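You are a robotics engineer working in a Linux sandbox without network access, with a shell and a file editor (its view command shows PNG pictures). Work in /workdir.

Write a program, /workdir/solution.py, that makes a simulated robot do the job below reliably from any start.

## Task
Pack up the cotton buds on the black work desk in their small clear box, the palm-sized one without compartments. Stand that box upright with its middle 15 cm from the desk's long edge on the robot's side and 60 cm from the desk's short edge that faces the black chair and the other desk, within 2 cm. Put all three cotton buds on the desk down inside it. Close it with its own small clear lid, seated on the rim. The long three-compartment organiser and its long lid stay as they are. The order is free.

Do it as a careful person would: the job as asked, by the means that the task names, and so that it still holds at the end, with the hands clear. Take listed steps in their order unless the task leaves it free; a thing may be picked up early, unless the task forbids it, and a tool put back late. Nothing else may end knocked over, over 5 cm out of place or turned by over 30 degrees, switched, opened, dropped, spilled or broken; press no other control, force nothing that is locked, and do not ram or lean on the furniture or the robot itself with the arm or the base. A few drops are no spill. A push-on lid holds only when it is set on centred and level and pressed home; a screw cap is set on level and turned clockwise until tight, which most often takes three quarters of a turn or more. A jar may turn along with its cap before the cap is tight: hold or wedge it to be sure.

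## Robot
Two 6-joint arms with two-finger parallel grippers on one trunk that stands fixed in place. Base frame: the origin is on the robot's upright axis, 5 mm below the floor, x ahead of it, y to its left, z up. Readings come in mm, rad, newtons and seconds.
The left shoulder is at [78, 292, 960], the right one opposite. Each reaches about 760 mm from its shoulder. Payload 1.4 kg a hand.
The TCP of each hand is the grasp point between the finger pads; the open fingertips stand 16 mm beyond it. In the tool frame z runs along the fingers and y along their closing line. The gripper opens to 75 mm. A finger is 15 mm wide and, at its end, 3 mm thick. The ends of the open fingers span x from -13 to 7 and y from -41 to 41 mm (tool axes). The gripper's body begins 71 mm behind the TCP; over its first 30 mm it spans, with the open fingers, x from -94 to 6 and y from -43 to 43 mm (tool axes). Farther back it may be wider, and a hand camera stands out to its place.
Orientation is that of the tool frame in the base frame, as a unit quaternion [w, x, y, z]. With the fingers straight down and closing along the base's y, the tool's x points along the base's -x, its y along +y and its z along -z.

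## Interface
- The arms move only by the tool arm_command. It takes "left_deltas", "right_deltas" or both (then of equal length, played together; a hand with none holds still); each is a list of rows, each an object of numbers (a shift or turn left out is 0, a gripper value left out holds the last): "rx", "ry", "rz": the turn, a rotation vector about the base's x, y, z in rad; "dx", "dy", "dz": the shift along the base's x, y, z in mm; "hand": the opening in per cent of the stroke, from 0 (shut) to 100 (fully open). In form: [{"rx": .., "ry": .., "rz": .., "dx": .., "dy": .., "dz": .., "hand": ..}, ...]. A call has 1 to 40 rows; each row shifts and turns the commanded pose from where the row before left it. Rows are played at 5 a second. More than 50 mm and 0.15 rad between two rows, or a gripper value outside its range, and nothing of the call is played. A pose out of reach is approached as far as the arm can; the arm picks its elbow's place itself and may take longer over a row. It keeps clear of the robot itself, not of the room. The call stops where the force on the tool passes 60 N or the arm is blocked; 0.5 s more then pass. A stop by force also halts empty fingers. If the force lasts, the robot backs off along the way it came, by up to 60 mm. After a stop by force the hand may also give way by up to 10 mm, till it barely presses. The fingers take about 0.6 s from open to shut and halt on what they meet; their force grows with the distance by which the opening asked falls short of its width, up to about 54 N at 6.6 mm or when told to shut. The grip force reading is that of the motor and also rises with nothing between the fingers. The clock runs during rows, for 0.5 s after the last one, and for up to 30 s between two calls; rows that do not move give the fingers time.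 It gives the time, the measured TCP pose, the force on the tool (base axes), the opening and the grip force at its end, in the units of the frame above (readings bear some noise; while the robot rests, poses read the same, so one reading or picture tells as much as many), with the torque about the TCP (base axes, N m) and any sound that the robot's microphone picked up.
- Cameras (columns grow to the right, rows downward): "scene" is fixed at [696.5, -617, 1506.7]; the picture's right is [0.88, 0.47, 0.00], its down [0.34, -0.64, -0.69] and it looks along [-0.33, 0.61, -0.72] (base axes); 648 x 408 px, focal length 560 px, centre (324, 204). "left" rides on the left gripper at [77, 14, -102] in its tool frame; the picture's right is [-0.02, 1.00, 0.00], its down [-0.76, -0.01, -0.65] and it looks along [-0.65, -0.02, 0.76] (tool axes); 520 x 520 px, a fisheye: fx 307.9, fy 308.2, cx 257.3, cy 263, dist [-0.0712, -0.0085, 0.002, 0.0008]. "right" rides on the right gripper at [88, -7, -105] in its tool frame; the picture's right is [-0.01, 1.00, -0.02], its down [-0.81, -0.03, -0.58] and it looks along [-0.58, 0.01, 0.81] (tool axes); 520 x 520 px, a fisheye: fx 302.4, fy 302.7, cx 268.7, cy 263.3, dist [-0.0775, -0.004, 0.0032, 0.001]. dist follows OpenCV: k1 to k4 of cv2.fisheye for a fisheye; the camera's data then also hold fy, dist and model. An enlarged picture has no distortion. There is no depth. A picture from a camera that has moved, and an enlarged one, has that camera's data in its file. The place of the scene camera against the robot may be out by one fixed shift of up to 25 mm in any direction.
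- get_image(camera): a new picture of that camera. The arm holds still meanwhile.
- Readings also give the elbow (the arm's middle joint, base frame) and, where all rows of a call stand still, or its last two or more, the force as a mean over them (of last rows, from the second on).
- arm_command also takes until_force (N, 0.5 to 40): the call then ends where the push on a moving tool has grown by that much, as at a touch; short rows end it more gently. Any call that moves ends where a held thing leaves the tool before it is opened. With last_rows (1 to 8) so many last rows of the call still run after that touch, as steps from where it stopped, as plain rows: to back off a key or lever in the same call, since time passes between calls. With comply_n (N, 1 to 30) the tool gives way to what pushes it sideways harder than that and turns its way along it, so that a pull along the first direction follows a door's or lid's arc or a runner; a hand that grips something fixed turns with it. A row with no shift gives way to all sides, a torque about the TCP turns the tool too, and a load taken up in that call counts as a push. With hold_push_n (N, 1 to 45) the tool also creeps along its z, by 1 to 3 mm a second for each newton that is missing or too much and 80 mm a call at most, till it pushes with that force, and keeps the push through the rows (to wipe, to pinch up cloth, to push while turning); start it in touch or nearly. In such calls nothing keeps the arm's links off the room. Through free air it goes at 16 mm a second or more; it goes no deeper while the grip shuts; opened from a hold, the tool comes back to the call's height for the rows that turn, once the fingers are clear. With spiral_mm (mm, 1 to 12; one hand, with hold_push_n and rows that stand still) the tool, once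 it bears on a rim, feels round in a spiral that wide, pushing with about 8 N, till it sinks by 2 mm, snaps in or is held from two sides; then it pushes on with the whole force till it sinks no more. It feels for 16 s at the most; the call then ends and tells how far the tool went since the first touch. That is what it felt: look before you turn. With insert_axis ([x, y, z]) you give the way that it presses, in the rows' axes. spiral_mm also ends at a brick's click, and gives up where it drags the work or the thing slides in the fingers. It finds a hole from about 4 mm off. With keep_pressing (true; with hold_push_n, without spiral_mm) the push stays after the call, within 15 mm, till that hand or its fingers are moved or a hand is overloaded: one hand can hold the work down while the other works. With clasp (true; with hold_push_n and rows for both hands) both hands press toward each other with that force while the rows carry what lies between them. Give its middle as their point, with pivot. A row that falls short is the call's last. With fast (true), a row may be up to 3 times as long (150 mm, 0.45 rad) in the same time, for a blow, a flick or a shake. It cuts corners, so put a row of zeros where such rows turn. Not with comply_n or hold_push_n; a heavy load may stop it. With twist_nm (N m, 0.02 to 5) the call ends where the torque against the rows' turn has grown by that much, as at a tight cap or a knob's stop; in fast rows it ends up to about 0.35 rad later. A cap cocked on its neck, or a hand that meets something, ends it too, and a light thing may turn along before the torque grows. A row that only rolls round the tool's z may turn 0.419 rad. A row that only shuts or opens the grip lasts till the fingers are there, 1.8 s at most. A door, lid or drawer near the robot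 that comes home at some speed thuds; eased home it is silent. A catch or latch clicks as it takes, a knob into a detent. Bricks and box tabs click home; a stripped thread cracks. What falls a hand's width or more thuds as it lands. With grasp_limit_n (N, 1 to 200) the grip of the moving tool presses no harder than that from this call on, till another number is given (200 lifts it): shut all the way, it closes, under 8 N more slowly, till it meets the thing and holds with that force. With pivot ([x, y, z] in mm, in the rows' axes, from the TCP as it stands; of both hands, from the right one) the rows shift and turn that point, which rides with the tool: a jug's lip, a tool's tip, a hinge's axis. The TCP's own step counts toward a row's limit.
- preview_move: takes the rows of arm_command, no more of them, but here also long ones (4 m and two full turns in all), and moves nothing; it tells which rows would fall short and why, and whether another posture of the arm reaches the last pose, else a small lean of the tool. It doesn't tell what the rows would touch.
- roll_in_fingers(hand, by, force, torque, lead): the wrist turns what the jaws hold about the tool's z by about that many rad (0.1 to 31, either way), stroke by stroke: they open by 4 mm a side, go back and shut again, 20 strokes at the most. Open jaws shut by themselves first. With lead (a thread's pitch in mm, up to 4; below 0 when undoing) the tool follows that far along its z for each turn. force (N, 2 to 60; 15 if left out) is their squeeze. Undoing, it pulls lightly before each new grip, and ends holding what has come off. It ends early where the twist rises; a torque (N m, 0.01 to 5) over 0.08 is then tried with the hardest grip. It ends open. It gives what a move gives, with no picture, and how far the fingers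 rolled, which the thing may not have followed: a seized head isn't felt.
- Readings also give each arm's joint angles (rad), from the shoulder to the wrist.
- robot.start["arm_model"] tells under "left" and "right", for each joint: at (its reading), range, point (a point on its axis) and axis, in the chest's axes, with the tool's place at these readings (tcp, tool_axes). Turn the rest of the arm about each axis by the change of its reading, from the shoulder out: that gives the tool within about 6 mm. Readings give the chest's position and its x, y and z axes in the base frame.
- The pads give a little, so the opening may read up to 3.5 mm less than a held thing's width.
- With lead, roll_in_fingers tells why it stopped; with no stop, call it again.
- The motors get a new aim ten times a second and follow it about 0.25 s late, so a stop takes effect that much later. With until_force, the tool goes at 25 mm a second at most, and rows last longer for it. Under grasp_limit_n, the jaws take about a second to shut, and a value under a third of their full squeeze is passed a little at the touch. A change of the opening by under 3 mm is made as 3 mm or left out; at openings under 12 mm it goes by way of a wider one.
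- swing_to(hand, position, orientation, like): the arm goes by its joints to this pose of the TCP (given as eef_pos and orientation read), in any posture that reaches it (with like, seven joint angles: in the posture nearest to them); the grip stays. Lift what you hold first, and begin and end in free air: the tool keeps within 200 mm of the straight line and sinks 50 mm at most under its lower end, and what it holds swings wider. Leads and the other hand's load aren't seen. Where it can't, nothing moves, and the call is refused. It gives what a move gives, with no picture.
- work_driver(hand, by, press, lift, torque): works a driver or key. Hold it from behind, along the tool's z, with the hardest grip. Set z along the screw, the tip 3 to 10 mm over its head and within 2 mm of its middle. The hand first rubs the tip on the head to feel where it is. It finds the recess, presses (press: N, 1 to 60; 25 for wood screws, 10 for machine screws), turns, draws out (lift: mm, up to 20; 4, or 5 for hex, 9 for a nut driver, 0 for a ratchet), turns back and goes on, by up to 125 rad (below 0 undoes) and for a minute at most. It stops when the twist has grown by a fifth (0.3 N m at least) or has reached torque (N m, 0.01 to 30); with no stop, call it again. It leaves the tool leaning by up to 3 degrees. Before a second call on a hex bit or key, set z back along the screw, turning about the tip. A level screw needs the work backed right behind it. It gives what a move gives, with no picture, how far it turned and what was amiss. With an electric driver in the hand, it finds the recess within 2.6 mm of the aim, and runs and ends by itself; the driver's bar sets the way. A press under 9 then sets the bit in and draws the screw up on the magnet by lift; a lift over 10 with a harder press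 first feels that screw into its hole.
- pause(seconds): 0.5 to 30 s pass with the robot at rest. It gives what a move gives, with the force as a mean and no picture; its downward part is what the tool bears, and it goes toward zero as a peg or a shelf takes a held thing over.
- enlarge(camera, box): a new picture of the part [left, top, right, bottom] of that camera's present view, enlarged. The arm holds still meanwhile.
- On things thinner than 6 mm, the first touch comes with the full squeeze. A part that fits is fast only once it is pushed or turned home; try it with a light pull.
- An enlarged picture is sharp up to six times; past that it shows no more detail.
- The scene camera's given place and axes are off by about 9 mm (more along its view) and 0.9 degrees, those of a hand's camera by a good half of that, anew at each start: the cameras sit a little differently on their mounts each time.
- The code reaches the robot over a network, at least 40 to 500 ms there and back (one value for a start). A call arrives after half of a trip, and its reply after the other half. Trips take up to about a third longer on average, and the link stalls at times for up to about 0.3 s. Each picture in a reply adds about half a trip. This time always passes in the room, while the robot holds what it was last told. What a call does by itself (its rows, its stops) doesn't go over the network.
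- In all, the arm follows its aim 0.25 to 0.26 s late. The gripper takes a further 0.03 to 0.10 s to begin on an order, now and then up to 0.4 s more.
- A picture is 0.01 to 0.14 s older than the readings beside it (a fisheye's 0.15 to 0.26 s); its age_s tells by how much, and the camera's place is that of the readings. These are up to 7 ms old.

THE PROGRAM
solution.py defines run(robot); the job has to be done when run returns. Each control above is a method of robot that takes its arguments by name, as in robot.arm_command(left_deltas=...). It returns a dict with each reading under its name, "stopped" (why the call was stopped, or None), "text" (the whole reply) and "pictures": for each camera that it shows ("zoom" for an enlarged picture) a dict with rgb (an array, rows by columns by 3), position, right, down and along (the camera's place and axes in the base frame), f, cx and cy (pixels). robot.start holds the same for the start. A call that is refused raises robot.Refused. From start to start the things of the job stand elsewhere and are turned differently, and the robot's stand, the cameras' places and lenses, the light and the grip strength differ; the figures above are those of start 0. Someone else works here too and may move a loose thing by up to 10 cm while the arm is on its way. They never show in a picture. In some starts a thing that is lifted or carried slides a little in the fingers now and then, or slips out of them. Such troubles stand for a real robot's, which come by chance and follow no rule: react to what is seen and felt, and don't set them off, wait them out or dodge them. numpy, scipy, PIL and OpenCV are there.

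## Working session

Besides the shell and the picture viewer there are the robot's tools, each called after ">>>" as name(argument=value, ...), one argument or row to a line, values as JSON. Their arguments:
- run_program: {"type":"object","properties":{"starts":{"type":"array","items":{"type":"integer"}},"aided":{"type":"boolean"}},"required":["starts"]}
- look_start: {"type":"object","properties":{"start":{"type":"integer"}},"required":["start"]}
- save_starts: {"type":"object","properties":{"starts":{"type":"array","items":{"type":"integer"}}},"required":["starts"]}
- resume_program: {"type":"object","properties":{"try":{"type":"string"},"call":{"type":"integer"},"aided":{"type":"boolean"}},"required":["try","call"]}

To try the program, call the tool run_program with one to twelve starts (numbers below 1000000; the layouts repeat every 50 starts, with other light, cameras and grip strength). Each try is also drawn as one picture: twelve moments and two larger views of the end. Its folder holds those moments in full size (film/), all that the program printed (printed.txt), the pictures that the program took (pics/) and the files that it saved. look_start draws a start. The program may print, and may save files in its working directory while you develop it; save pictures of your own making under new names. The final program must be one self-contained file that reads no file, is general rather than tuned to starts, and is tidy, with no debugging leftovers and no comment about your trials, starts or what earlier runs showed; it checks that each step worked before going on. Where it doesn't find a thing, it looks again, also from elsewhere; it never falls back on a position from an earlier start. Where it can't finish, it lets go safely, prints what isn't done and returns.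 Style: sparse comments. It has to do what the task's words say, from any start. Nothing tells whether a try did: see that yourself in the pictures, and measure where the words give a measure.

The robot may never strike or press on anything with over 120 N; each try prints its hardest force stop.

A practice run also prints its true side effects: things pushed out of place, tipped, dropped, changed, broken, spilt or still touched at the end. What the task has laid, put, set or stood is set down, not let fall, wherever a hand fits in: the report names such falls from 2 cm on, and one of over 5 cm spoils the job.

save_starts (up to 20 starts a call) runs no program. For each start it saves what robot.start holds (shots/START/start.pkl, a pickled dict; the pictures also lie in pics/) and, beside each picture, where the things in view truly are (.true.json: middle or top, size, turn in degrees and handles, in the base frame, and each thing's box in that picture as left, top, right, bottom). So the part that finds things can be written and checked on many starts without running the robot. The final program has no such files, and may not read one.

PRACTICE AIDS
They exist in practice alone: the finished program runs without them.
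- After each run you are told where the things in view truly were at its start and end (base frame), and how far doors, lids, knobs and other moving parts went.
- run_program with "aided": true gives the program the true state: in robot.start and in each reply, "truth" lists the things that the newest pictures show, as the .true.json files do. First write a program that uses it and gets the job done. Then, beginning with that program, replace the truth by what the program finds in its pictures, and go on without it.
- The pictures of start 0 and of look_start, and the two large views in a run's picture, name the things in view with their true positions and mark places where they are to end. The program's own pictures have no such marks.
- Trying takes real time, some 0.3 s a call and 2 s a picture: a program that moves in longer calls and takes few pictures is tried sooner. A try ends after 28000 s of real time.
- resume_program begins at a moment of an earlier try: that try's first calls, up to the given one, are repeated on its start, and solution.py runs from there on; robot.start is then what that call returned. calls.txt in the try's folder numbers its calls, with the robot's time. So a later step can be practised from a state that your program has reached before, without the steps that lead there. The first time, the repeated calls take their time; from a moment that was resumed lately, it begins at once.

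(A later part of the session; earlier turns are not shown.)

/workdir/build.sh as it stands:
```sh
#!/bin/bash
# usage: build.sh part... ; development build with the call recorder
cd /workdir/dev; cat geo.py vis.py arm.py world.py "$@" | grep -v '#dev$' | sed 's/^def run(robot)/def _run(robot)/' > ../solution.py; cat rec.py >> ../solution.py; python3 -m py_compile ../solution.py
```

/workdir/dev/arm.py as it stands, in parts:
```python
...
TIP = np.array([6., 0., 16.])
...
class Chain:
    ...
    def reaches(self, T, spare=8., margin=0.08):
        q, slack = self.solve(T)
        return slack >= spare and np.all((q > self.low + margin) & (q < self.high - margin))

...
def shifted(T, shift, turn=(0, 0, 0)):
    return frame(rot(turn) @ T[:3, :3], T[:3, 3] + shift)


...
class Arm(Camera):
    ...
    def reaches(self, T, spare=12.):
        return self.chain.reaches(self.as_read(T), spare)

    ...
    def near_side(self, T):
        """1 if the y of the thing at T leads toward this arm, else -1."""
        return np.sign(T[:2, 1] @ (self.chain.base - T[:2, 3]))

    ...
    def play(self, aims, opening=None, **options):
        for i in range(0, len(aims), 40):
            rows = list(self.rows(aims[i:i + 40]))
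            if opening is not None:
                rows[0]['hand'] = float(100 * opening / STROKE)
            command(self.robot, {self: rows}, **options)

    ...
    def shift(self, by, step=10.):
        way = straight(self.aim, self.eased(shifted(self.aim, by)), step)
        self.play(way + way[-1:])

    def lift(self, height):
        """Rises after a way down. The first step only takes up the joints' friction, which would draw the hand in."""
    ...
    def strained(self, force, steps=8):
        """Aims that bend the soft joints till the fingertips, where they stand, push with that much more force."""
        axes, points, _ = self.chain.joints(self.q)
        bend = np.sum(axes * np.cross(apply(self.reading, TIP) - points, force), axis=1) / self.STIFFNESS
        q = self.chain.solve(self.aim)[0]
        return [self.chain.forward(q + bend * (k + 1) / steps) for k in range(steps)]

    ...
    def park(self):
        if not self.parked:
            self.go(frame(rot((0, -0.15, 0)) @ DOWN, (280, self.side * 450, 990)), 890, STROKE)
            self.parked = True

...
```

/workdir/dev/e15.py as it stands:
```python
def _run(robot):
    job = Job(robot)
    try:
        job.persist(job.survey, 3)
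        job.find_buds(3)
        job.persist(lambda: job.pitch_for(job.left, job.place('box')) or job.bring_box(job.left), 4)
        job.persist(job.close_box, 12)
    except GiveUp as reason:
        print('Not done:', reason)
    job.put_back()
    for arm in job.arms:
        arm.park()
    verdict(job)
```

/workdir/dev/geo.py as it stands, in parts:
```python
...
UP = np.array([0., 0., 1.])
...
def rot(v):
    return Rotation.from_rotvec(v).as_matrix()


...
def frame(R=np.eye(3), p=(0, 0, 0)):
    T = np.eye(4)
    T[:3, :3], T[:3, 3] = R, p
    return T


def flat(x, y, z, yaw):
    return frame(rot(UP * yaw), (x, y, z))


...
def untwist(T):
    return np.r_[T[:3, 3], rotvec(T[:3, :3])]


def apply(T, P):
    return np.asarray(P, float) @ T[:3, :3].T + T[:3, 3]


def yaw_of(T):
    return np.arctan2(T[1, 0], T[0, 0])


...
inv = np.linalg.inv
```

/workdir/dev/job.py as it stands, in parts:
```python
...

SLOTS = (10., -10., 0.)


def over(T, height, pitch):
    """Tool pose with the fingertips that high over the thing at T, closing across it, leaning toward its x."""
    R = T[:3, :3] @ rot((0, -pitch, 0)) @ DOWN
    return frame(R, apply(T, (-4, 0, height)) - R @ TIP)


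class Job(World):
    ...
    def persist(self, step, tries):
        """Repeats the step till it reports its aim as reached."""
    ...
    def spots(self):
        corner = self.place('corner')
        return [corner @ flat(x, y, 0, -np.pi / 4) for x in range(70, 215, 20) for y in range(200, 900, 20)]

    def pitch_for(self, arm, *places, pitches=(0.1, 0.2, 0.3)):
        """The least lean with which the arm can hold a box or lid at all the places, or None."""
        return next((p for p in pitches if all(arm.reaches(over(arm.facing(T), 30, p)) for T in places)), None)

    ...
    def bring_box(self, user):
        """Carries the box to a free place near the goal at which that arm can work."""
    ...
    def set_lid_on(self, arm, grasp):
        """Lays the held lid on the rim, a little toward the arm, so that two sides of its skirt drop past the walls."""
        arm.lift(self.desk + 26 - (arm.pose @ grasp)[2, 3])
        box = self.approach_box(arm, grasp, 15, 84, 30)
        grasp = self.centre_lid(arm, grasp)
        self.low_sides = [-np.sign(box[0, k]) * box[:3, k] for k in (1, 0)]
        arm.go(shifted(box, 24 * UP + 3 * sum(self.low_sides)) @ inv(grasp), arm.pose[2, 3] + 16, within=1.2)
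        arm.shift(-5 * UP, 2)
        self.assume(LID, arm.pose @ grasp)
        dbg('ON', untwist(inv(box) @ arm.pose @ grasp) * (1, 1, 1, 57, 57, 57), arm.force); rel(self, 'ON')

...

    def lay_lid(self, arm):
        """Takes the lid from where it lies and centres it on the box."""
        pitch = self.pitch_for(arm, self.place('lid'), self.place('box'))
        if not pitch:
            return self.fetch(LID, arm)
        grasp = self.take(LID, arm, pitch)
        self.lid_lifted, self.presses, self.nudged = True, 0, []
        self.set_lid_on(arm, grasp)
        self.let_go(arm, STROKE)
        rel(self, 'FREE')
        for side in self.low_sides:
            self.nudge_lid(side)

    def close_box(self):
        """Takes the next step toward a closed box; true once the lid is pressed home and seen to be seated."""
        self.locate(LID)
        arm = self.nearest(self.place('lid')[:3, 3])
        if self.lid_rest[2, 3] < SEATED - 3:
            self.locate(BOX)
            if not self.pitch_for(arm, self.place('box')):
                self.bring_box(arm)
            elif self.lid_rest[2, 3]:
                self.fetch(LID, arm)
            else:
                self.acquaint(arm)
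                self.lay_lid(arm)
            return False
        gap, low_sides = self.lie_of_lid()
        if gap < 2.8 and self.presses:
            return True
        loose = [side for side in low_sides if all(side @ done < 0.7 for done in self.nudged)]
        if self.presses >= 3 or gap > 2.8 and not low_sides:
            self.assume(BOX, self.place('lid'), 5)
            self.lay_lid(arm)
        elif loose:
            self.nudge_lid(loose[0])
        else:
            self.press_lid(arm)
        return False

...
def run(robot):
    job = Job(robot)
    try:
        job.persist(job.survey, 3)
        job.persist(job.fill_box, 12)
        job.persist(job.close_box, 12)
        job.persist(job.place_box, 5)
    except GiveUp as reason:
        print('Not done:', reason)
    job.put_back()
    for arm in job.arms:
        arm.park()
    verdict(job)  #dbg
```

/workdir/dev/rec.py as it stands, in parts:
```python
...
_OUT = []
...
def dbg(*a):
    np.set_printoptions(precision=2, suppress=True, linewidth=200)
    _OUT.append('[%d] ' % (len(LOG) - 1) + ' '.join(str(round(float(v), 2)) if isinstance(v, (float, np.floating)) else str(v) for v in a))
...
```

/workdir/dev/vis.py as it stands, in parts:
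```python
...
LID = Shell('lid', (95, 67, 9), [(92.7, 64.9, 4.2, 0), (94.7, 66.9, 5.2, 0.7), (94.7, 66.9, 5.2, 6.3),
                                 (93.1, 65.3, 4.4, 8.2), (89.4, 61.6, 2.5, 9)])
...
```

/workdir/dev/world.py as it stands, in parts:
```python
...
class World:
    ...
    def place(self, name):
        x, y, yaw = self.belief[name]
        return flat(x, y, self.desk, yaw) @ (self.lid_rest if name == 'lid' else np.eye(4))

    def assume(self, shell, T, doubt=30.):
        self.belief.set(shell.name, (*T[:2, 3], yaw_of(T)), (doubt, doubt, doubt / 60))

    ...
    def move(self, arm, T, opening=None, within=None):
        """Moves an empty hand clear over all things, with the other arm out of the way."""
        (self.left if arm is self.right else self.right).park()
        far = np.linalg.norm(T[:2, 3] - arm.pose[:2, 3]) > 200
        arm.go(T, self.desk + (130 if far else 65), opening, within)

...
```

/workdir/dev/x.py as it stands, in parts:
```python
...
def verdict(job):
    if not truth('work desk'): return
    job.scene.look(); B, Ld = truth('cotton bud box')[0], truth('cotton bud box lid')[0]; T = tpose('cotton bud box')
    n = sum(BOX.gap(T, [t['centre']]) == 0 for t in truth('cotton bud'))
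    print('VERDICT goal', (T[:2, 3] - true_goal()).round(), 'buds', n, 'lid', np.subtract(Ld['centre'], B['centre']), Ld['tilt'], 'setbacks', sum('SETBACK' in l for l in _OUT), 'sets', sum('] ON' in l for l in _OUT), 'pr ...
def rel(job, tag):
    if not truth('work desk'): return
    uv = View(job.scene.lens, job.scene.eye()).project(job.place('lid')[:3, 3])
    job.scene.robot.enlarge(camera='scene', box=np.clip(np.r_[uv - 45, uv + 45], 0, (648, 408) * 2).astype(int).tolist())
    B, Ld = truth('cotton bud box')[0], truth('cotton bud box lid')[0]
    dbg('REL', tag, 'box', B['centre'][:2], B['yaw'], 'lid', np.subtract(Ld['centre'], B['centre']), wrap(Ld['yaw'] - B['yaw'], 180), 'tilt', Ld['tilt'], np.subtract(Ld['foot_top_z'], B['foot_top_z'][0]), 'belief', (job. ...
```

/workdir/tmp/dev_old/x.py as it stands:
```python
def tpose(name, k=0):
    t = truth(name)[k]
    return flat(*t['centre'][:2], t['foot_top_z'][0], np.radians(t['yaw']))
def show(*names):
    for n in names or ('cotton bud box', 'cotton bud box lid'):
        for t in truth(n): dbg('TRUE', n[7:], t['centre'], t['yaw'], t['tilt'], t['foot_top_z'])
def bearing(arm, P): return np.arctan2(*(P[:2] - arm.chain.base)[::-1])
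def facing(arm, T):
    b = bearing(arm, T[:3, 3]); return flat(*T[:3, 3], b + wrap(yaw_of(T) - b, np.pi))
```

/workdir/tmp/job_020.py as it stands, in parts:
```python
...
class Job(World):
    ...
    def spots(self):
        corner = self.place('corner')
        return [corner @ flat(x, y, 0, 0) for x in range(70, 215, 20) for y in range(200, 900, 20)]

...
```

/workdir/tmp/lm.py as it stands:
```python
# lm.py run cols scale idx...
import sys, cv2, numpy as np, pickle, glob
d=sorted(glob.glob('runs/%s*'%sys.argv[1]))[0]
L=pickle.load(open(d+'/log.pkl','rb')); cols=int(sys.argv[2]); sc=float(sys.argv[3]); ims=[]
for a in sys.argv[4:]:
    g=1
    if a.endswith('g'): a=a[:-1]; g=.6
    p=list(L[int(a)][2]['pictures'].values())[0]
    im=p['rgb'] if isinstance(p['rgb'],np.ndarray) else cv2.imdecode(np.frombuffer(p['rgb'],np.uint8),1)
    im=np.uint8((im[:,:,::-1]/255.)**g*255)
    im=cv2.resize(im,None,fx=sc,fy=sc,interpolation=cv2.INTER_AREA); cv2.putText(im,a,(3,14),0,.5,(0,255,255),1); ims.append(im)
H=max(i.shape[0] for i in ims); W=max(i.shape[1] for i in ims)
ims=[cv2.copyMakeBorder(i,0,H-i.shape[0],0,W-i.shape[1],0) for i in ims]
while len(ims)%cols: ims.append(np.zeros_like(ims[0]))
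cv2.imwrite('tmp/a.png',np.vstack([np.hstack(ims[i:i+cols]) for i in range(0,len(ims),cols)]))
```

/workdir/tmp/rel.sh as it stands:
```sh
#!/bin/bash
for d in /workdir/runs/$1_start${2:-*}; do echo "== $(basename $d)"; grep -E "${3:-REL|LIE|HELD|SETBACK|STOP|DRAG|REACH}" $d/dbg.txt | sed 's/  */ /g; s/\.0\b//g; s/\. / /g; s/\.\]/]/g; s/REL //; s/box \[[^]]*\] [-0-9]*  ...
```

>>> resume_program(
  try="025_start5",
  call=106,
  aided=true,
)

```text
start 5: the program ran to its end; ended at 1532 s after 336 calls; force stops 0; side effects: sticker sheet was pushed out of place; picture: runs/029_start5/film.png
truly, at the start (base frame, mm): cotton bud box middle [387.0, -257.0, 765.0], turned -1.0 degrees; work desk top [664.0, 75.0, 755.0], turned -85.0 degrees; cotton bud middle [527.0, 183.0, 757.0], turned -90.0 degrees; cotton bud middle [400.0, -117.0, 757.0], turned -134.0 degrees; cotton bud middle [407.0, 248.0, 757.0], turned -117.0 degrees; cotton bud box lid middle [603.0, -135.0, 760.0], turned 61.0 degrees; nail sticker sheet middle [704.0, -288.0, 756.0], its own corners [[685.0, -336.0, 755.0], [745.0, -319.0, 755.0], [723.0, -240.0, 755.0], [663.0, -257.0, 755.0]], 100% lying open
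truly, at the end (base frame, mm): cotton bud box middle [488.0, -20.0, 765.0], turned -47.0 degrees; work desk top [664.0, 75.0, 755.0], turned -85.0 degrees; cotton bud middle [527.0, 183.0, 757.0], turned -90.0 degrees; cotton bud middle [400.0, -117.0, 757.0], turned -134.0 degrees; cotton bud middle [407.0, 248.0, 757.0], turned -117.0 degrees; cotton bud box lid middle [515.0, 20.0, 771.0], turned -36.0 degrees; sixty second key middle [586.0, 524.0, 845.0], slid to -0.0 (shut 0.0, open 2.0); nail sticker sheet middle [545.0, -298.0, 769.0], its own corners [[540.0, -340.0, 757.0], [565.0, -335.0, 757.0], [552.0, -255.0, 756.0], [524.0, -260.0, 756.0]], 47% lying open; nail lamp middle [616.0, 569.0, 800.0], turned -85.0 degrees; practice tile middle [615.0, 407.0, 760.0], turned -12.0 degrees
truly, parts that move: sixty second key slides from 0 (shut) to 2 (open) mm: -0 at the start, -0 to -0 on the way, -0 at the end; thirty second key slides from 0 (shut) to 2 (open) mm: -0 at the start, -0 to -0 on the way, -0 at the end
Not done: the lid was not found
VERDICT goal [ 29. -71.] buds 0 lid [27. 40.  6.] 20 setbacks 7 sets 1 presses 0
```

```bash
cd /workdir && grep -E "^\[1(0[6-9]|1[0-9]|2[0-9])\]" runs/029_start5/dbg.txt | cut -c1-300
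```

```text
[106] REL NUDGE box [489.0, -22.0] -40.0 lid [-3.  3. 12.] 0.0 tilt 3 [15. 29.] belief [ 5. -1.]
[107] go [ 1.8 -2.9 12.3] 5.05
[108] REACH right hand out of reach, approached as far as the arm can: row 19 (row 19: the arm can't take that pose from this posture; short by 19.0 mm and 0.0 rad)
[108] SETBACK a pose was out of reach
[109] go [ 1.85 -1.14  1.05] 2.19
[110] see right lid 0.6 [ 4.83 -2.62] [5.68 0.17 0.17]
[110]    rim 0.06
[110]    misfit 2.87 err [ 10.13  -3.06 -16.11   0.14]
[111] go [-0.66 -0.52 -0.41] 0.85
[112] see right box 0.52 [12.13 13.69] [ 0.73 -1.05 -2.95]
[112]    moved 8.36
[112]    misfit 1.66 err [ 8.97  5.86 -1.11  0.01]
[113] go [-1.8  -0.44 -7.71] 2.98
[114] see right box 0.47 [-0.12 -0.39] [ 0.02 -0.89 -2.84]
[114]    misfit 1.25 err [ 8.85  5.77 -1.13  0.07]
[114] BRING right right [497.85 -16.23] [398.    82.62]
[115] go [ 0.48 -0.67  1.08] 0.95
[116] see right box 0.47 [  0.99 -19.43] [-4.4   0.05 -2.96]
[116]    moved 7.07
[116]    misfit 1.79 err [  9.62 -13.43  -1.25  -0.09]
[117] go [-5.12 -6.26  2.19] 8.13
[118] go [ 5.18  6.14 -3.61] 8.14
[119] go [-1.12  0.04  0.69] 1.21
[120] go [ 0.78 -1.76  3.69] 2.22
[121] go [ 0.38  1.84 -1.61] 1.96
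[122] go [0.08 0.14 1.59] 0.52
[124] TAKE box right 0.3 64.6 [ 0.72 12.79 39.6 ] [0.8 0.  9.4]
[126]    lift 35 [-11.46  -0.21  39.9 ] [-0.07  4.75  0.13]
[126] SETBACK the fingers missed the box
[127] go [3.15 1.83 9.73] 4.69
[128] see right lid 0.57 [-1.04  3.98] [2.64 2.91 0.89]
[128]    rim 0.17
[129] go [ -2.58  -1.8  -11.27] 4.63
```

```bash
cd /workdir && cat > dev/e19.py <<'EOF'
class Done(BaseException): pass
def nudge_lid(self, side):
    try:
        lid = self.place('lid')
        span = LID.size[:2] @ abs(side @ lid[:3, :2]) / 2 + 40
        arm = self.arms[side[1] < 0]
        P = np.r_[lid[:2, 3], self.desk + 11] + span * side
        across = arm.facing(flat(*P, np.arctan2(side[0], -side[1])))
        turns = [rot(0.25 * np.cross(UP, side)) @ over(across, 0, pitch)[:3, :3] for pitch in np.arange(0.1, 0.65, 0.1)]
        poses = [frame(R, P - R @ TIP) for R in turns]
        self.move(arm, next(filter(arm.reaches, poses)), 0, within=2.5)
        B = inv(flat(*lid[:2, 3], self.desk, np.arctan2(-side[1], -side[0])))
        print(apply(B @ arm.pose, TIP).round())
        arm.shift(-70 * side, 36)
        print(apply(B @ arm.pose, TIP).round())
        arm.shift(22 * side + 8 * UP, 5)
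        arm.shift(40 * UP)
        self.assume(LID, shifted(lid, -30 * side))
        arm.park()
        rel(self, 'NUDGE'); print(_OUT[-1])
        self.nudged.append(side)
    except Setback as e:
        print(e); raise Done
    if len(self.nudged) == 2: raise Done
Job.nudge_lid = nudge_lid
_run0 = _run
def _run(robot):
    try: _run0(robot)
    except Done: pass
EOF
sed -i 's/self.arms\[side\[1\] < 0\]/self.arms[int(side[1] < 0)]/' dev/e19.py
echo "025_start5 95" > resume.txt; ./build.sh x.py job.py e15.py e19.py
```

```text
(no output)
```

>>> resume_program(
  try="025_start5",
  call=95,
  aided=true,
)

```text
start 5: the program ran to its end; ended at 299 s after 14 calls; force stops 0; side effects: none; picture: runs/030_start5/film.png
truly, at the start (base frame, mm): cotton bud box middle [387.0, -257.0, 765.0], turned -1.0 degrees; work desk top [664.0, 75.0, 755.0], turned -85.0 degrees; cotton bud middle [527.0, 183.0, 757.0], turned -90.0 degrees; cotton bud middle [400.0, -117.0, 757.0], turned -134.0 degrees; cotton bud middle [407.0, 248.0, 757.0], turned -117.0 degrees; cotton bud box lid middle [603.0, -135.0, 760.0], turned 61.0 degrees; nail sticker sheet middle [704.0, -288.0, 756.0], its own corners [[685.0, -336.0, 755.0], [745.0, -319.0, 755.0], [723.0, -240.0, 755.0], [663.0, -257.0, 755.0]], 100% lying open
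truly, at the end (base frame, mm): cotton bud box middle [517.0, -33.0, 765.0], turned -43.0 degrees; work desk top [664.0, 75.0, 755.0], turned -85.0 degrees; cotton bud middle [527.0, 183.0, 757.0], turned -90.0 degrees; cotton bud middle [400.0, -117.0, 757.0], turned -134.0 degrees; cotton bud middle [407.0, 248.0, 757.0], turned -117.0 degrees; cotton bud box lid middle [518.0, -33.0, 777.0], turned -43.0 degrees; sixty second key middle [586.0, 524.0, 845.0], slid to -0.0 (shut 0.0, open 2.0); thirty second key middle [579.0, 608.0, 845.0], slid to -0.0 (shut 0.0, open 2.0); nail lamp middle [616.0, 569.0, 800.0], turned -85.0 degrees; practice tile middle [615.0, 407.0, 760.0], turned -12.0 degrees
truly, parts that move: sixty second key slides from 0 (shut) to 2 (open) mm: -0 at the start, -0 to -0 on the way, -0 at the end; thirty second key slides from 0 (shut) to 2 (open) mm: -0 at the start, -0 to -0 on the way, -0 at the end
[-73.   1.  11.]
[-8.  1. 10.]
[102] REL NUDGE box [498.0, -12.0] -38.0 lid [-3.  3. 12.] 0.0 tilt 3 [15. 29.] belief [7. 2.]
[-88.  -1.  10.]
[-21.   0.   9.]
[109] REL NUDGE box [517.0, -33.0] -43.0 lid [ 1.  0. 12.] 0.0 tilt 3 [15. 29.] belief [6. 6.]
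```

```bash
cd /workdir && grep -n -A3 "def spots" tmp/job_020.py && cp dev/job.py tmp/job_027.py && python3 - <<'EOF'
import re
s=open('dev/job.py').read()
a=s.index('    def nudge_lid'); b=s.index('    def lay_lid')
s=s[:a]+'''    def nudge_lid(self, side, arm):
        """Pushes the lid from that side till its skirt bears on the wall, which centres it.
        The push is brisk, so that the light box stays behind for that long."""
        lid = self.place('lid')
        P = np.r_[lid[:2, 3], self.desk + 11] + side * (LID.size[:2] @ abs(side @ lid[:3, :2]) / 2 + 40)
        across = arm.facing(flat(*P, np.arctan2(side[0], -side[1])))
        for pitch, turn in product(np.arange(0.1, 0.65, 0.1), (0, np.pi)):
            R = rot(0.25 * np.cross(UP, side)) @ over(across @ flat(0, 0, 0, turn), 0, pitch)[:3, :3]
            start = frame(R, P - R @ TIP)
            if arm.reaches(start) and arm.reaches(shifted(start, -70 * side)):
                break
        else:
            dbg('NUDGE unreachable')
            return
        self.move(arm, start, 0, within=2.5)
        arm.shift(-70 * side, 36)
        dbg('   pushed', pitch, turn, apply(arm.pose, TIP)[2] - self.desk)
        arm.shift(22 * side + 8 * UP, 5)
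        arm.shift(40 * UP)
        self.assume(LID, shifted(lid, -27 * side))
        rel(self, 'NUDGE')

    def press_lid(self, arm):
        lid = arm.facing(self.place('lid'))
        T = flat(*lid[:2, 3], self.desk, yaw_of(lid))
        self.move(arm, over(T, 38, self.pitch_for(arm, T) or 0.5), 30, within=2)
        arm.shift(-18 * UP, 4)
        way = [arm.aim] + arm.strained(-PRESS * UP)
        self.presses, self.nudged = self.presses + 1, []
        arm.play(way + way[-1:] * 3)
        dbg('PRESS', untwist(inv(T) @ arm.pose)[:3], arm.force)
        arm.play(way[::-1])
        arm.lift(25)
        rel(self, 'PRESSED')

'''+s[b:]
s=s.replace("SLOTS = (10., -10., 0.)","SLOTS = (10., -10., 0.)\nPRESS = 45.")
s=s.replace("""        for side in self.low_sides:
            self.nudge_lid(side)
""","""        for side in self.low_sides:
            self.nudge_lid(side, arm)
        self.nudged = [side]
""")
s=s.replace("""        loose = [side for side in low_sides if all(side @ done < 0.7 for done in self.nudged)]""","""        loose = [side for side in low_sides if all(side @ done < 0.7 for done in self.nudged)]""")
s=s.replace("            self.nudge_lid(loose[0])\n","            self.nudged.append(loose[0])\n            self.nudge_lid(loose[0], arm)\n")
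s=s.replace("self.low_sides = [-np.sign(box[0, k]) * box[:3, k] for k in (1, 0)]","self.low_sides = [arm.near_side(box) * box[:3, 1], -box[:3, 0]]")
s=s.replace("corner @ flat(x, y, 0, -np.pi / 4)","corner @ flat(x, y, 0, 0)")
open('dev/job.py','w').write(s)
s=open('dev/e15.py').read()
s=s.replace("job.persist(job.close_box, 12)","job.persist(job.close_box, 6)").replace("job.persist(lambda: job.pitch_for(job.left, job.place('box')) or job.bring_box(job.left), 4)","job.persist(lambda: job.pitch_for(job.left, job.place('box')) or job.bring_box(job.left), 4)")
open('dev/e15.py','w').write(s)
EOF
sed -i "s/sum('PRESS' in l for l in _OUT)/sum('] PRESS' in l for l in _OUT)/" dev/x.py; ./build.sh x.py job.py e15.py
```

```text
54:    def spots(self):
55-        corner = self.place('corner')
56-        return [corner @ flat(x, y, 0, 0) for x in range(70, 215, 20) for y in range(200, 900, 20)]
57-
```

>>> run_program(
  starts=[5,4,1,15],
  aided=true,
)

```text
start 5: the program ran to its end; ended at 364 s after 132 calls; force stops 0; side effects: none; picture: runs/031_start5/film.png
truly, at the start (base frame, mm): cotton bud box middle [387.0, -257.0, 765.0], turned -1.0 degrees; work desk top [664.0, 75.0, 755.0], turned -85.0 degrees; cotton bud middle [527.0, 183.0, 757.0], turned -90.0 degrees; cotton bud middle [400.0, -117.0, 757.0], turned -134.0 degrees; cotton bud middle [407.0, 248.0, 757.0], turned -117.0 degrees; cotton bud box lid middle [603.0, -135.0, 760.0], turned 61.0 degrees; nail sticker sheet middle [704.0, -288.0, 756.0], its own corners [[685.0, -336.0, 755.0], [745.0, -319.0, 755.0], [723.0, -240.0, 755.0], [663.0, -257.0, 755.0]], 100% lying open
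truly, at the end (base frame, mm): cotton bud box middle [425.0, 52.0, 765.0], turned 6.0 degrees; work desk top [664.0, 75.0, 755.0], turned -85.0 degrees; cotton bud middle [527.0, 183.0, 757.0], turned -90.0 degrees; cotton bud middle [400.0, -117.0, 757.0], turned -134.0 degrees; cotton bud middle [407.0, 248.0, 757.0], turned -117.0 degrees; cotton bud box lid middle [425.0, 52.0, 775.0], turned 6.0 degrees; sixty second key middle [586.0, 524.0, 845.0], slid to -0.0 (shut 0.0, open 2.0); thirty second key middle [579.0, 608.0, 845.0], slid to -0.0 (shut 0.0, open 2.0); nail lamp middle [616.0, 569.0, 800.0], turned -85.0 degrees; practice tile middle [615.0, 407.0, 760.0], turned -12.0 degrees
truly, parts that move: sixty second key slides from 0 (shut) to 2 (open) mm: -0 at the start, -0 to -0 on the way, -0 at the end; thirty second key slides from 0 (shut) to 2 (open) mm: -0 at the start, -0 to -0 on the way, -0 at the end
VERDICT goal [-34.   1.] buds 0 lid [ 0.  0. 10.] 0 setbacks 0 sets 1 presses 1

start 4: the program ran to its end; ended at 588 s after 201 calls; force stops 0; side effects: sticker sheet was pushed out of place; picture: runs/031_start4/film.png
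truly, at the start (base frame, mm): cotton bud box middle [416.0, -318.0, 758.0], turned -1.0 degrees; work desk top [682.0, 13.0, 748.0], turned -94.0 degrees; cotton bud middle [376.0, 94.0, 750.0], turned 142.0 degrees; cotton bud middle [397.0, -155.0, 750.0], turned -81.0 degrees; cotton bud middle [591.0, 96.0, 750.0], turned 161.0 degrees; cotton bud box lid middle [589.0, -108.0, 752.0], turned 150.0 degrees; nail sticker sheet middle [668.0, -352.0, 748.0], its own corners [[643.0, -396.0, 748.0], [704.0, -388.0, 748.0], [694.0, -307.0, 748.0], [632.0, -315.0, 748.0]], 100% lying open
truly, at the end (base frame, mm): cotton bud box middle [535.0, 28.0, 758.0], turned -7.0 degrees; work desk top [682.0, 13.0, 748.0], turned -94.0 degrees; cotton bud middle [376.0, 94.0, 750.0], turned 142.0 degrees; cotton bud middle [397.0, -155.0, 750.0], turned -81.0 degrees; cotton bud middle [591.0, 96.0, 750.0], turned 161.0 degrees; cotton bud box lid middle [533.0, 28.0, 770.0], turned 172.0 degrees; nail sticker sheet middle [534.0, -333.0, 761.0], its own corners [[533.0, -376.0, 750.0], [553.0, -371.0, 749.0], [545.0, -290.0, 748.0], [506.0, -299.0, 749.0]], 53% lying open; sixty second key middle [671.0, 469.0, 838.0], slid to -0.0 (shut 0.0, open 2.0); thirty second key middle [676.0, 553.0, 838.0], slid to -0.0 (shut 0.0, open 2.0); practice tile middle [638.0, 315.0, 753.0], turned -51.0 degrees
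truly, parts that move: sixty second key slides from 0 (shut) to 2 (open) mm: -0 at the start, -0 to -0 on the way, -0 at the end; thirty second key slides from 0 (shut) to 2 (open) mm: -0 at the start, -0 to -0 on the way, -0 at the end
Not done: the fingers missed the lid
VERDICT goal [59.  7.] buds 0 lid [-2.  0. 12.] 3 setbacks 1 sets 1 presses 1

start 1: the program ran to its end; ended at 479 s after 184 calls; force stops 0; side effects: none; picture: runs/031_start1/film.png
truly, at the start (base frame, mm): cotton bud box middle [401.0, -124.0, 768.0], turned -3.0 degrees; work desk top [652.0, 47.0, 758.0], turned -91.0 degrees; cotton bud middle [428.0, 196.0, 760.0], turned -139.0 degrees; cotton bud middle [357.0, -3.0, 760.0], turned 64.0 degrees; cotton bud middle [586.0, 70.0, 760.0], turned 91.0 degrees; cotton bud box lid middle [582.0, -150.0, 763.0], turned 29.0 degrees; nail sticker sheet middle [658.0, -317.0, 759.0], its own corners [[635.0, -363.0, 758.0], [696.0, -352.0, 758.0], [681.0, -271.0, 758.0], [620.0, -283.0, 758.0]], 100% lying open; practice tile middle [559.0, 397.0, 763.0], turned -18.0 degrees
truly, at the end (base frame, mm): cotton bud box middle [553.0, 58.0, 768.0], turned 3.0 degrees; work desk top [652.0, 47.0, 758.0], turned -91.0 degrees; cotton bud middle [428.0, 196.0, 760.0], turned -139.0 degrees; cotton bud middle [357.0, -3.0, 760.0], turned 64.0 degrees; cotton bud middle [598.0, 70.0, 760.0], turned 94.0 degrees; cotton bud box lid middle [552.0, 58.0, 780.0], turned 2.0 degrees; practice tile middle [559.0, 397.0, 763.0], turned -18.0 degrees; sixty second key middle [616.0, 502.0, 848.0], slid to -0.0 (shut 0.0, open 2.0); thirty second key middle [617.0, 586.0, 848.0], slid to -0.0 (shut 0.0, open 2.0);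 nail lamp middle [651.0, 544.0, 803.0], turned -91.0 degrees
truly, parts that move: sixty second key slides from 0 (shut) to 2 (open) mm: -0 at the start, -0 to -0 on the way, -0 at the end; thirty second key slides from 0 (shut) to 2 (open) mm: -0 at the start, -0 to -0 on the way, -0 at the end
Not done: it took too many tries
VERDICT goal [107.  14.] buds 0 lid [-1.  0. 12.] 3 setbacks 0 sets 1 presses 3

start 15: the program ran to its end; ended at 391 s after 145 calls; force stops 0; side effects: none; picture: runs/031_start15/film.png
truly, at the start (base frame, mm): cotton bud box middle [457.0, -186.0, 753.0], turned 7.0 degrees; work desk top [646.0, 149.0, 743.0], turned -86.0 degrees; cotton bud middle [426.0, 228.0, 745.0], turned -56.0 degrees; cotton bud middle [307.0, 52.0, 745.0], turned 101.0 degrees; cotton bud middle [634.0, 253.0, 745.0], turned 102.0 degrees; cotton bud box lid middle [533.0, 9.0, 748.0], turned 26.0 degrees
truly, at the end (base frame, mm): cotton bud box middle [426.0, 101.0, 753.0], turned 3.0 degrees; work desk top [646.0, 149.0, 743.0], turned -86.0 degrees; cotton bud middle [426.0, 228.0, 745.0], turned -56.0 degrees; cotton bud middle [307.0, 52.0, 745.0], turned 101.0 degrees; cotton bud middle [634.0, 253.0, 745.0], turned 102.0 degrees; cotton bud box lid middle [426.0, 101.0, 763.0], turned 3.0 degrees; sixty second key middle [574.0, 599.0, 833.0], slid to -0.0 (shut 0.0, open 2.0); practice tile middle [574.0, 449.0, 748.0], turned 21.0 degrees; thirty second key middle [568.0, 683.0, 833.0], slid to -0.0 (shut 0.0, open 2.0); nail lamp middle [605.0, 644.0, 788.0], turned -86.0 degrees
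truly, parts that move: sixty second key slides from 0 (shut) to 2 (open) mm: -0 at the start, -0 to -0 on the way, -0 at the end; thirty second key slides from 0 (shut) to 2 (open) mm: -0 at the start, -0 to -0 on the way, -0 at the end
VERDICT goal [-15. -27.] buds 0 lid [ 0.  0. 10.] 0 setbacks 0 sets 1 presses 1
```

```bash
cd /workdir && bash tmp/rel.sh 031 '*' 'REL|LIE|HELD|SETBACK|STOP|DRAG|REACH|PRESS|pushed|unreach'
```

```text
== 031_start1
[91] HELD 0.55 [ 0.86 -1.38 1.84 -0.3 -2.56 0.02]
[96] ON lid [-4 -2 15] 0 tilt 1 [20 30] belief [ 2 -4]
[99] FREE lid [-5 0 12] 1 tilt 3 [15 29] belief [ 3 -6]
[102] pushed 0.1 0 7.91
[105] NUDGE lid [-7 1 12] 0 tilt 3 [15 29] belief [ 5 -4]
[107] pushed 0.1 0 11.12
[110] NUDGE lid [ 0 0 12] -1 tilt 3 [15 29] belief [-3 -2]
[119] LIE [6.11 8.05 3.59] [-3.21 1.57 56.88]
[122] PRESS [-2.08 -1.09 27.54] [-3.6 2.2 39.9]
[125] PRESSED lid [-1 0 12] -1 tilt 3 [15 29] belief [-0 -6]
[133] LIE [5.7 8.08 3.53] [-3.25 1.71 56.89]
[136] pushed 0.1 0 8.87
[139] NUDGE lid [-1 0 12] 0 tilt 3 [15 29] belief [-5 -5]
[147] LIE [ 5.92 12.44 3.7 ] [-3.89 1.27 56.87]
[150] PRESS [-5.74 0.64 25.79] [-6.2 1.9 42 ]
[153] PRESSED lid [-1 0 12] 0 tilt 3 [15 29] belief [-1 -4]
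[161] LIE [ 6.03 11.13 3.96] [-3.39 1.31 56.86]
[164] pushed 0.1 0 8.39
[167] NUDGE lid [-1 0 12] -1 tilt 3 [15 29] belief [-2 -5]
[175] LIE [5.82 7.26 5.52] [-3.32 0.47 56.89]
[179] PRESS [-9.12 1.52 24.17] [ 2.4 -1 41.8]
[182] PRESSED lid [-1 0 12] -1 tilt 3 [15 29] belief [-1 -3]
== 031_start15
[82] DRAG left 0.2 1.4 [519.25 2.58] [354.9 -66.79]
[107] HELD 0.53 [-0.07 -1.32 -0.08 -0.14 0.03 -0.12]
[110] ON lid [ 20 -83 26] 0 tilt 0 [31 40] belief [-23 81]
[113] FREE lid [ 20 -83 26] 0 tilt 0 [31 40] belief [-23 81]
[115] pushed 0.1 0 7.82
[118] NUDGE lid [-4 -4 14] 0 tilt 6 [14 35] belief [-1 29]
[121] pushed 0.1 0 9.61
[124] NUDGE lid [ 0 0 11] 0 tilt 2 [15 28] belief [-4 6]
[133] LIE [3.66 4.42 5.39] [-2.51 0.06 56.94]
[136] PRESS [-3 5.32 30.75] [-1.9 -0.9 45 ]
[139] PRESSED lid [ 0 0 11] 0 tilt 2 [15 28] belief [-0 1]
[143] LIE [0.1] [-0.1 -0.06 57 ]
== 031_start4
[68] DRAG right 0.2 1.4 [ 572.46 -109.82] [ 488.23 -129.34]
[102] DRAG right 0.4 1.4 [ 645.04 -341.73] [ 495.95 -324.04]
[125] SETBACK the fingers missed the lid
[140] DRAG right 0.5 1.4 [619.16 -51.44] [ 490.34 -135.29]
[168] HELD 0.45 [ 1.6 -0.07 0.45 0.53 -2.65 0.07]
[171] ON lid [-3 -3 16] 0 tilt 2 [20 32] belief [3 2]
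[174] FREE lid [-4 -5 14] 0 tilt 6 [14 34] belief [4 4]
[176] pushed 0.1 0 8.46
[179] NUDGE lid [-6 0 12] 0 tilt 3 [14 29] belief [7 4]
[181] pushed 0.1 0 10.76
[184] NUDGE lid [-3 0 12] -1 tilt 3 [14 29] belief [-9 9]
[193] LIE [5.73 3.67 6.72] [-3.58 0.1 56.89]
[196] PRESS [-8 2.13 29.42] [ 0.6 -1.3 44.8]
[199] PRESSED lid [-2 0 12] -1 tilt 3 [14 29] belief [-2 2]
== 031_start5
[68] DRAG right 0.2 1.4 [ 590.02 -141.39] [ 502.96 -174.47]
[94] HELD 0.55 [ 0.52 -0.04 -0.41 -0.01 0.07 0.04]
[97] ON lid [-3 -3 15] 0 tilt 0 [20 30] belief [2 0]
[100] FREE lid [-4 -4 14] 0 tilt 6 [14 35] belief [3 1]
[102] pushed 0.1 0 8.13
[105] NUDGE lid [-5 0 12] 0 tilt 3 [15 29] belief [ 4 -1]
[107] pushed 0.1 0 9.75
[110] NUDGE lid [ 0 0 12] 0 tilt 3 [15 29] belief [-1 -2]
[119] LIE [3.85 4.05 3.52] [-2.09 -0.22 56.96]
[123] PRESS [-3.91 3.19 31.47] [-4.8 2.6 44.2]
[126] PRESSED lid [ 0 0 10] 0 tilt 0 [15 24] belief [1 2]
[130] LIE [0.67] [ 0.63 0.51 56.99]
```

```bash
cd /workdir && sed -n 110,126p runs/031_start1/calls.txt | tr '\n' ';' ; python3 tmp/lm.py 031_start1 3 1.2 112g 117g 119g 128g 131g 133g
```

```text
110 277.8 s enlarge;111 284.5 s arm_command;112 290.7 s arm_command;113 290.8 s enlarge;114 294.7 s arm_command;115 294.8 s enlarge;116 300.6 s arm_command;117 300.7 s enlarge;118 308.4 s arm_command;119 308.6 s enlarge;120 314.9 s arm_command;121 316.7 s arm_command;122 319.7 s arm_command;123 322.1 s arm_command;124 324.0 s arm_command;125 324.1 s enlarge;126 328.0 s arm_command;Traceback (most recent call last):
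  File "/workdir/tmp/lm.py", line 8, in <module>
    p=list(L[int(a)][2]['pictures'].values())[0]
      ~~~~~~~~~~~~~~~~~~~~~~~~~~~~~~~~~~~~~~~^^^
IndexError: list index out of range
```

View /workdir/tmp/a.png

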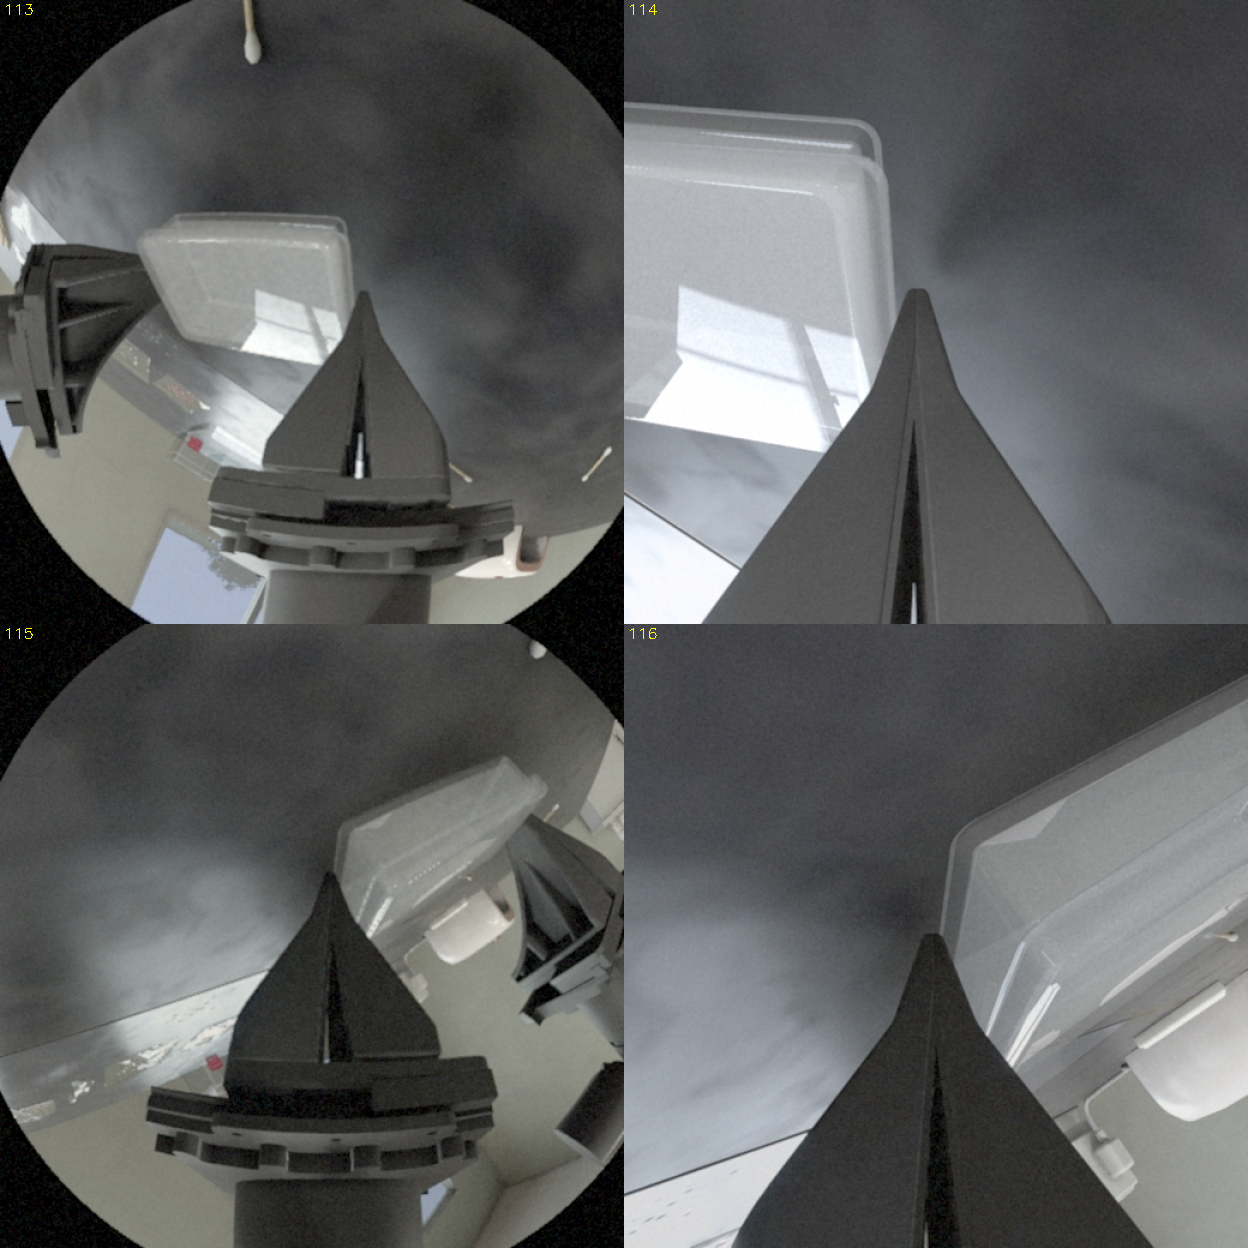

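```bash
cd /workdir && python3 tmp/lm.py 031_start1 3 1.2 113 117 119 127 131 133
```

```text
(no output)
```

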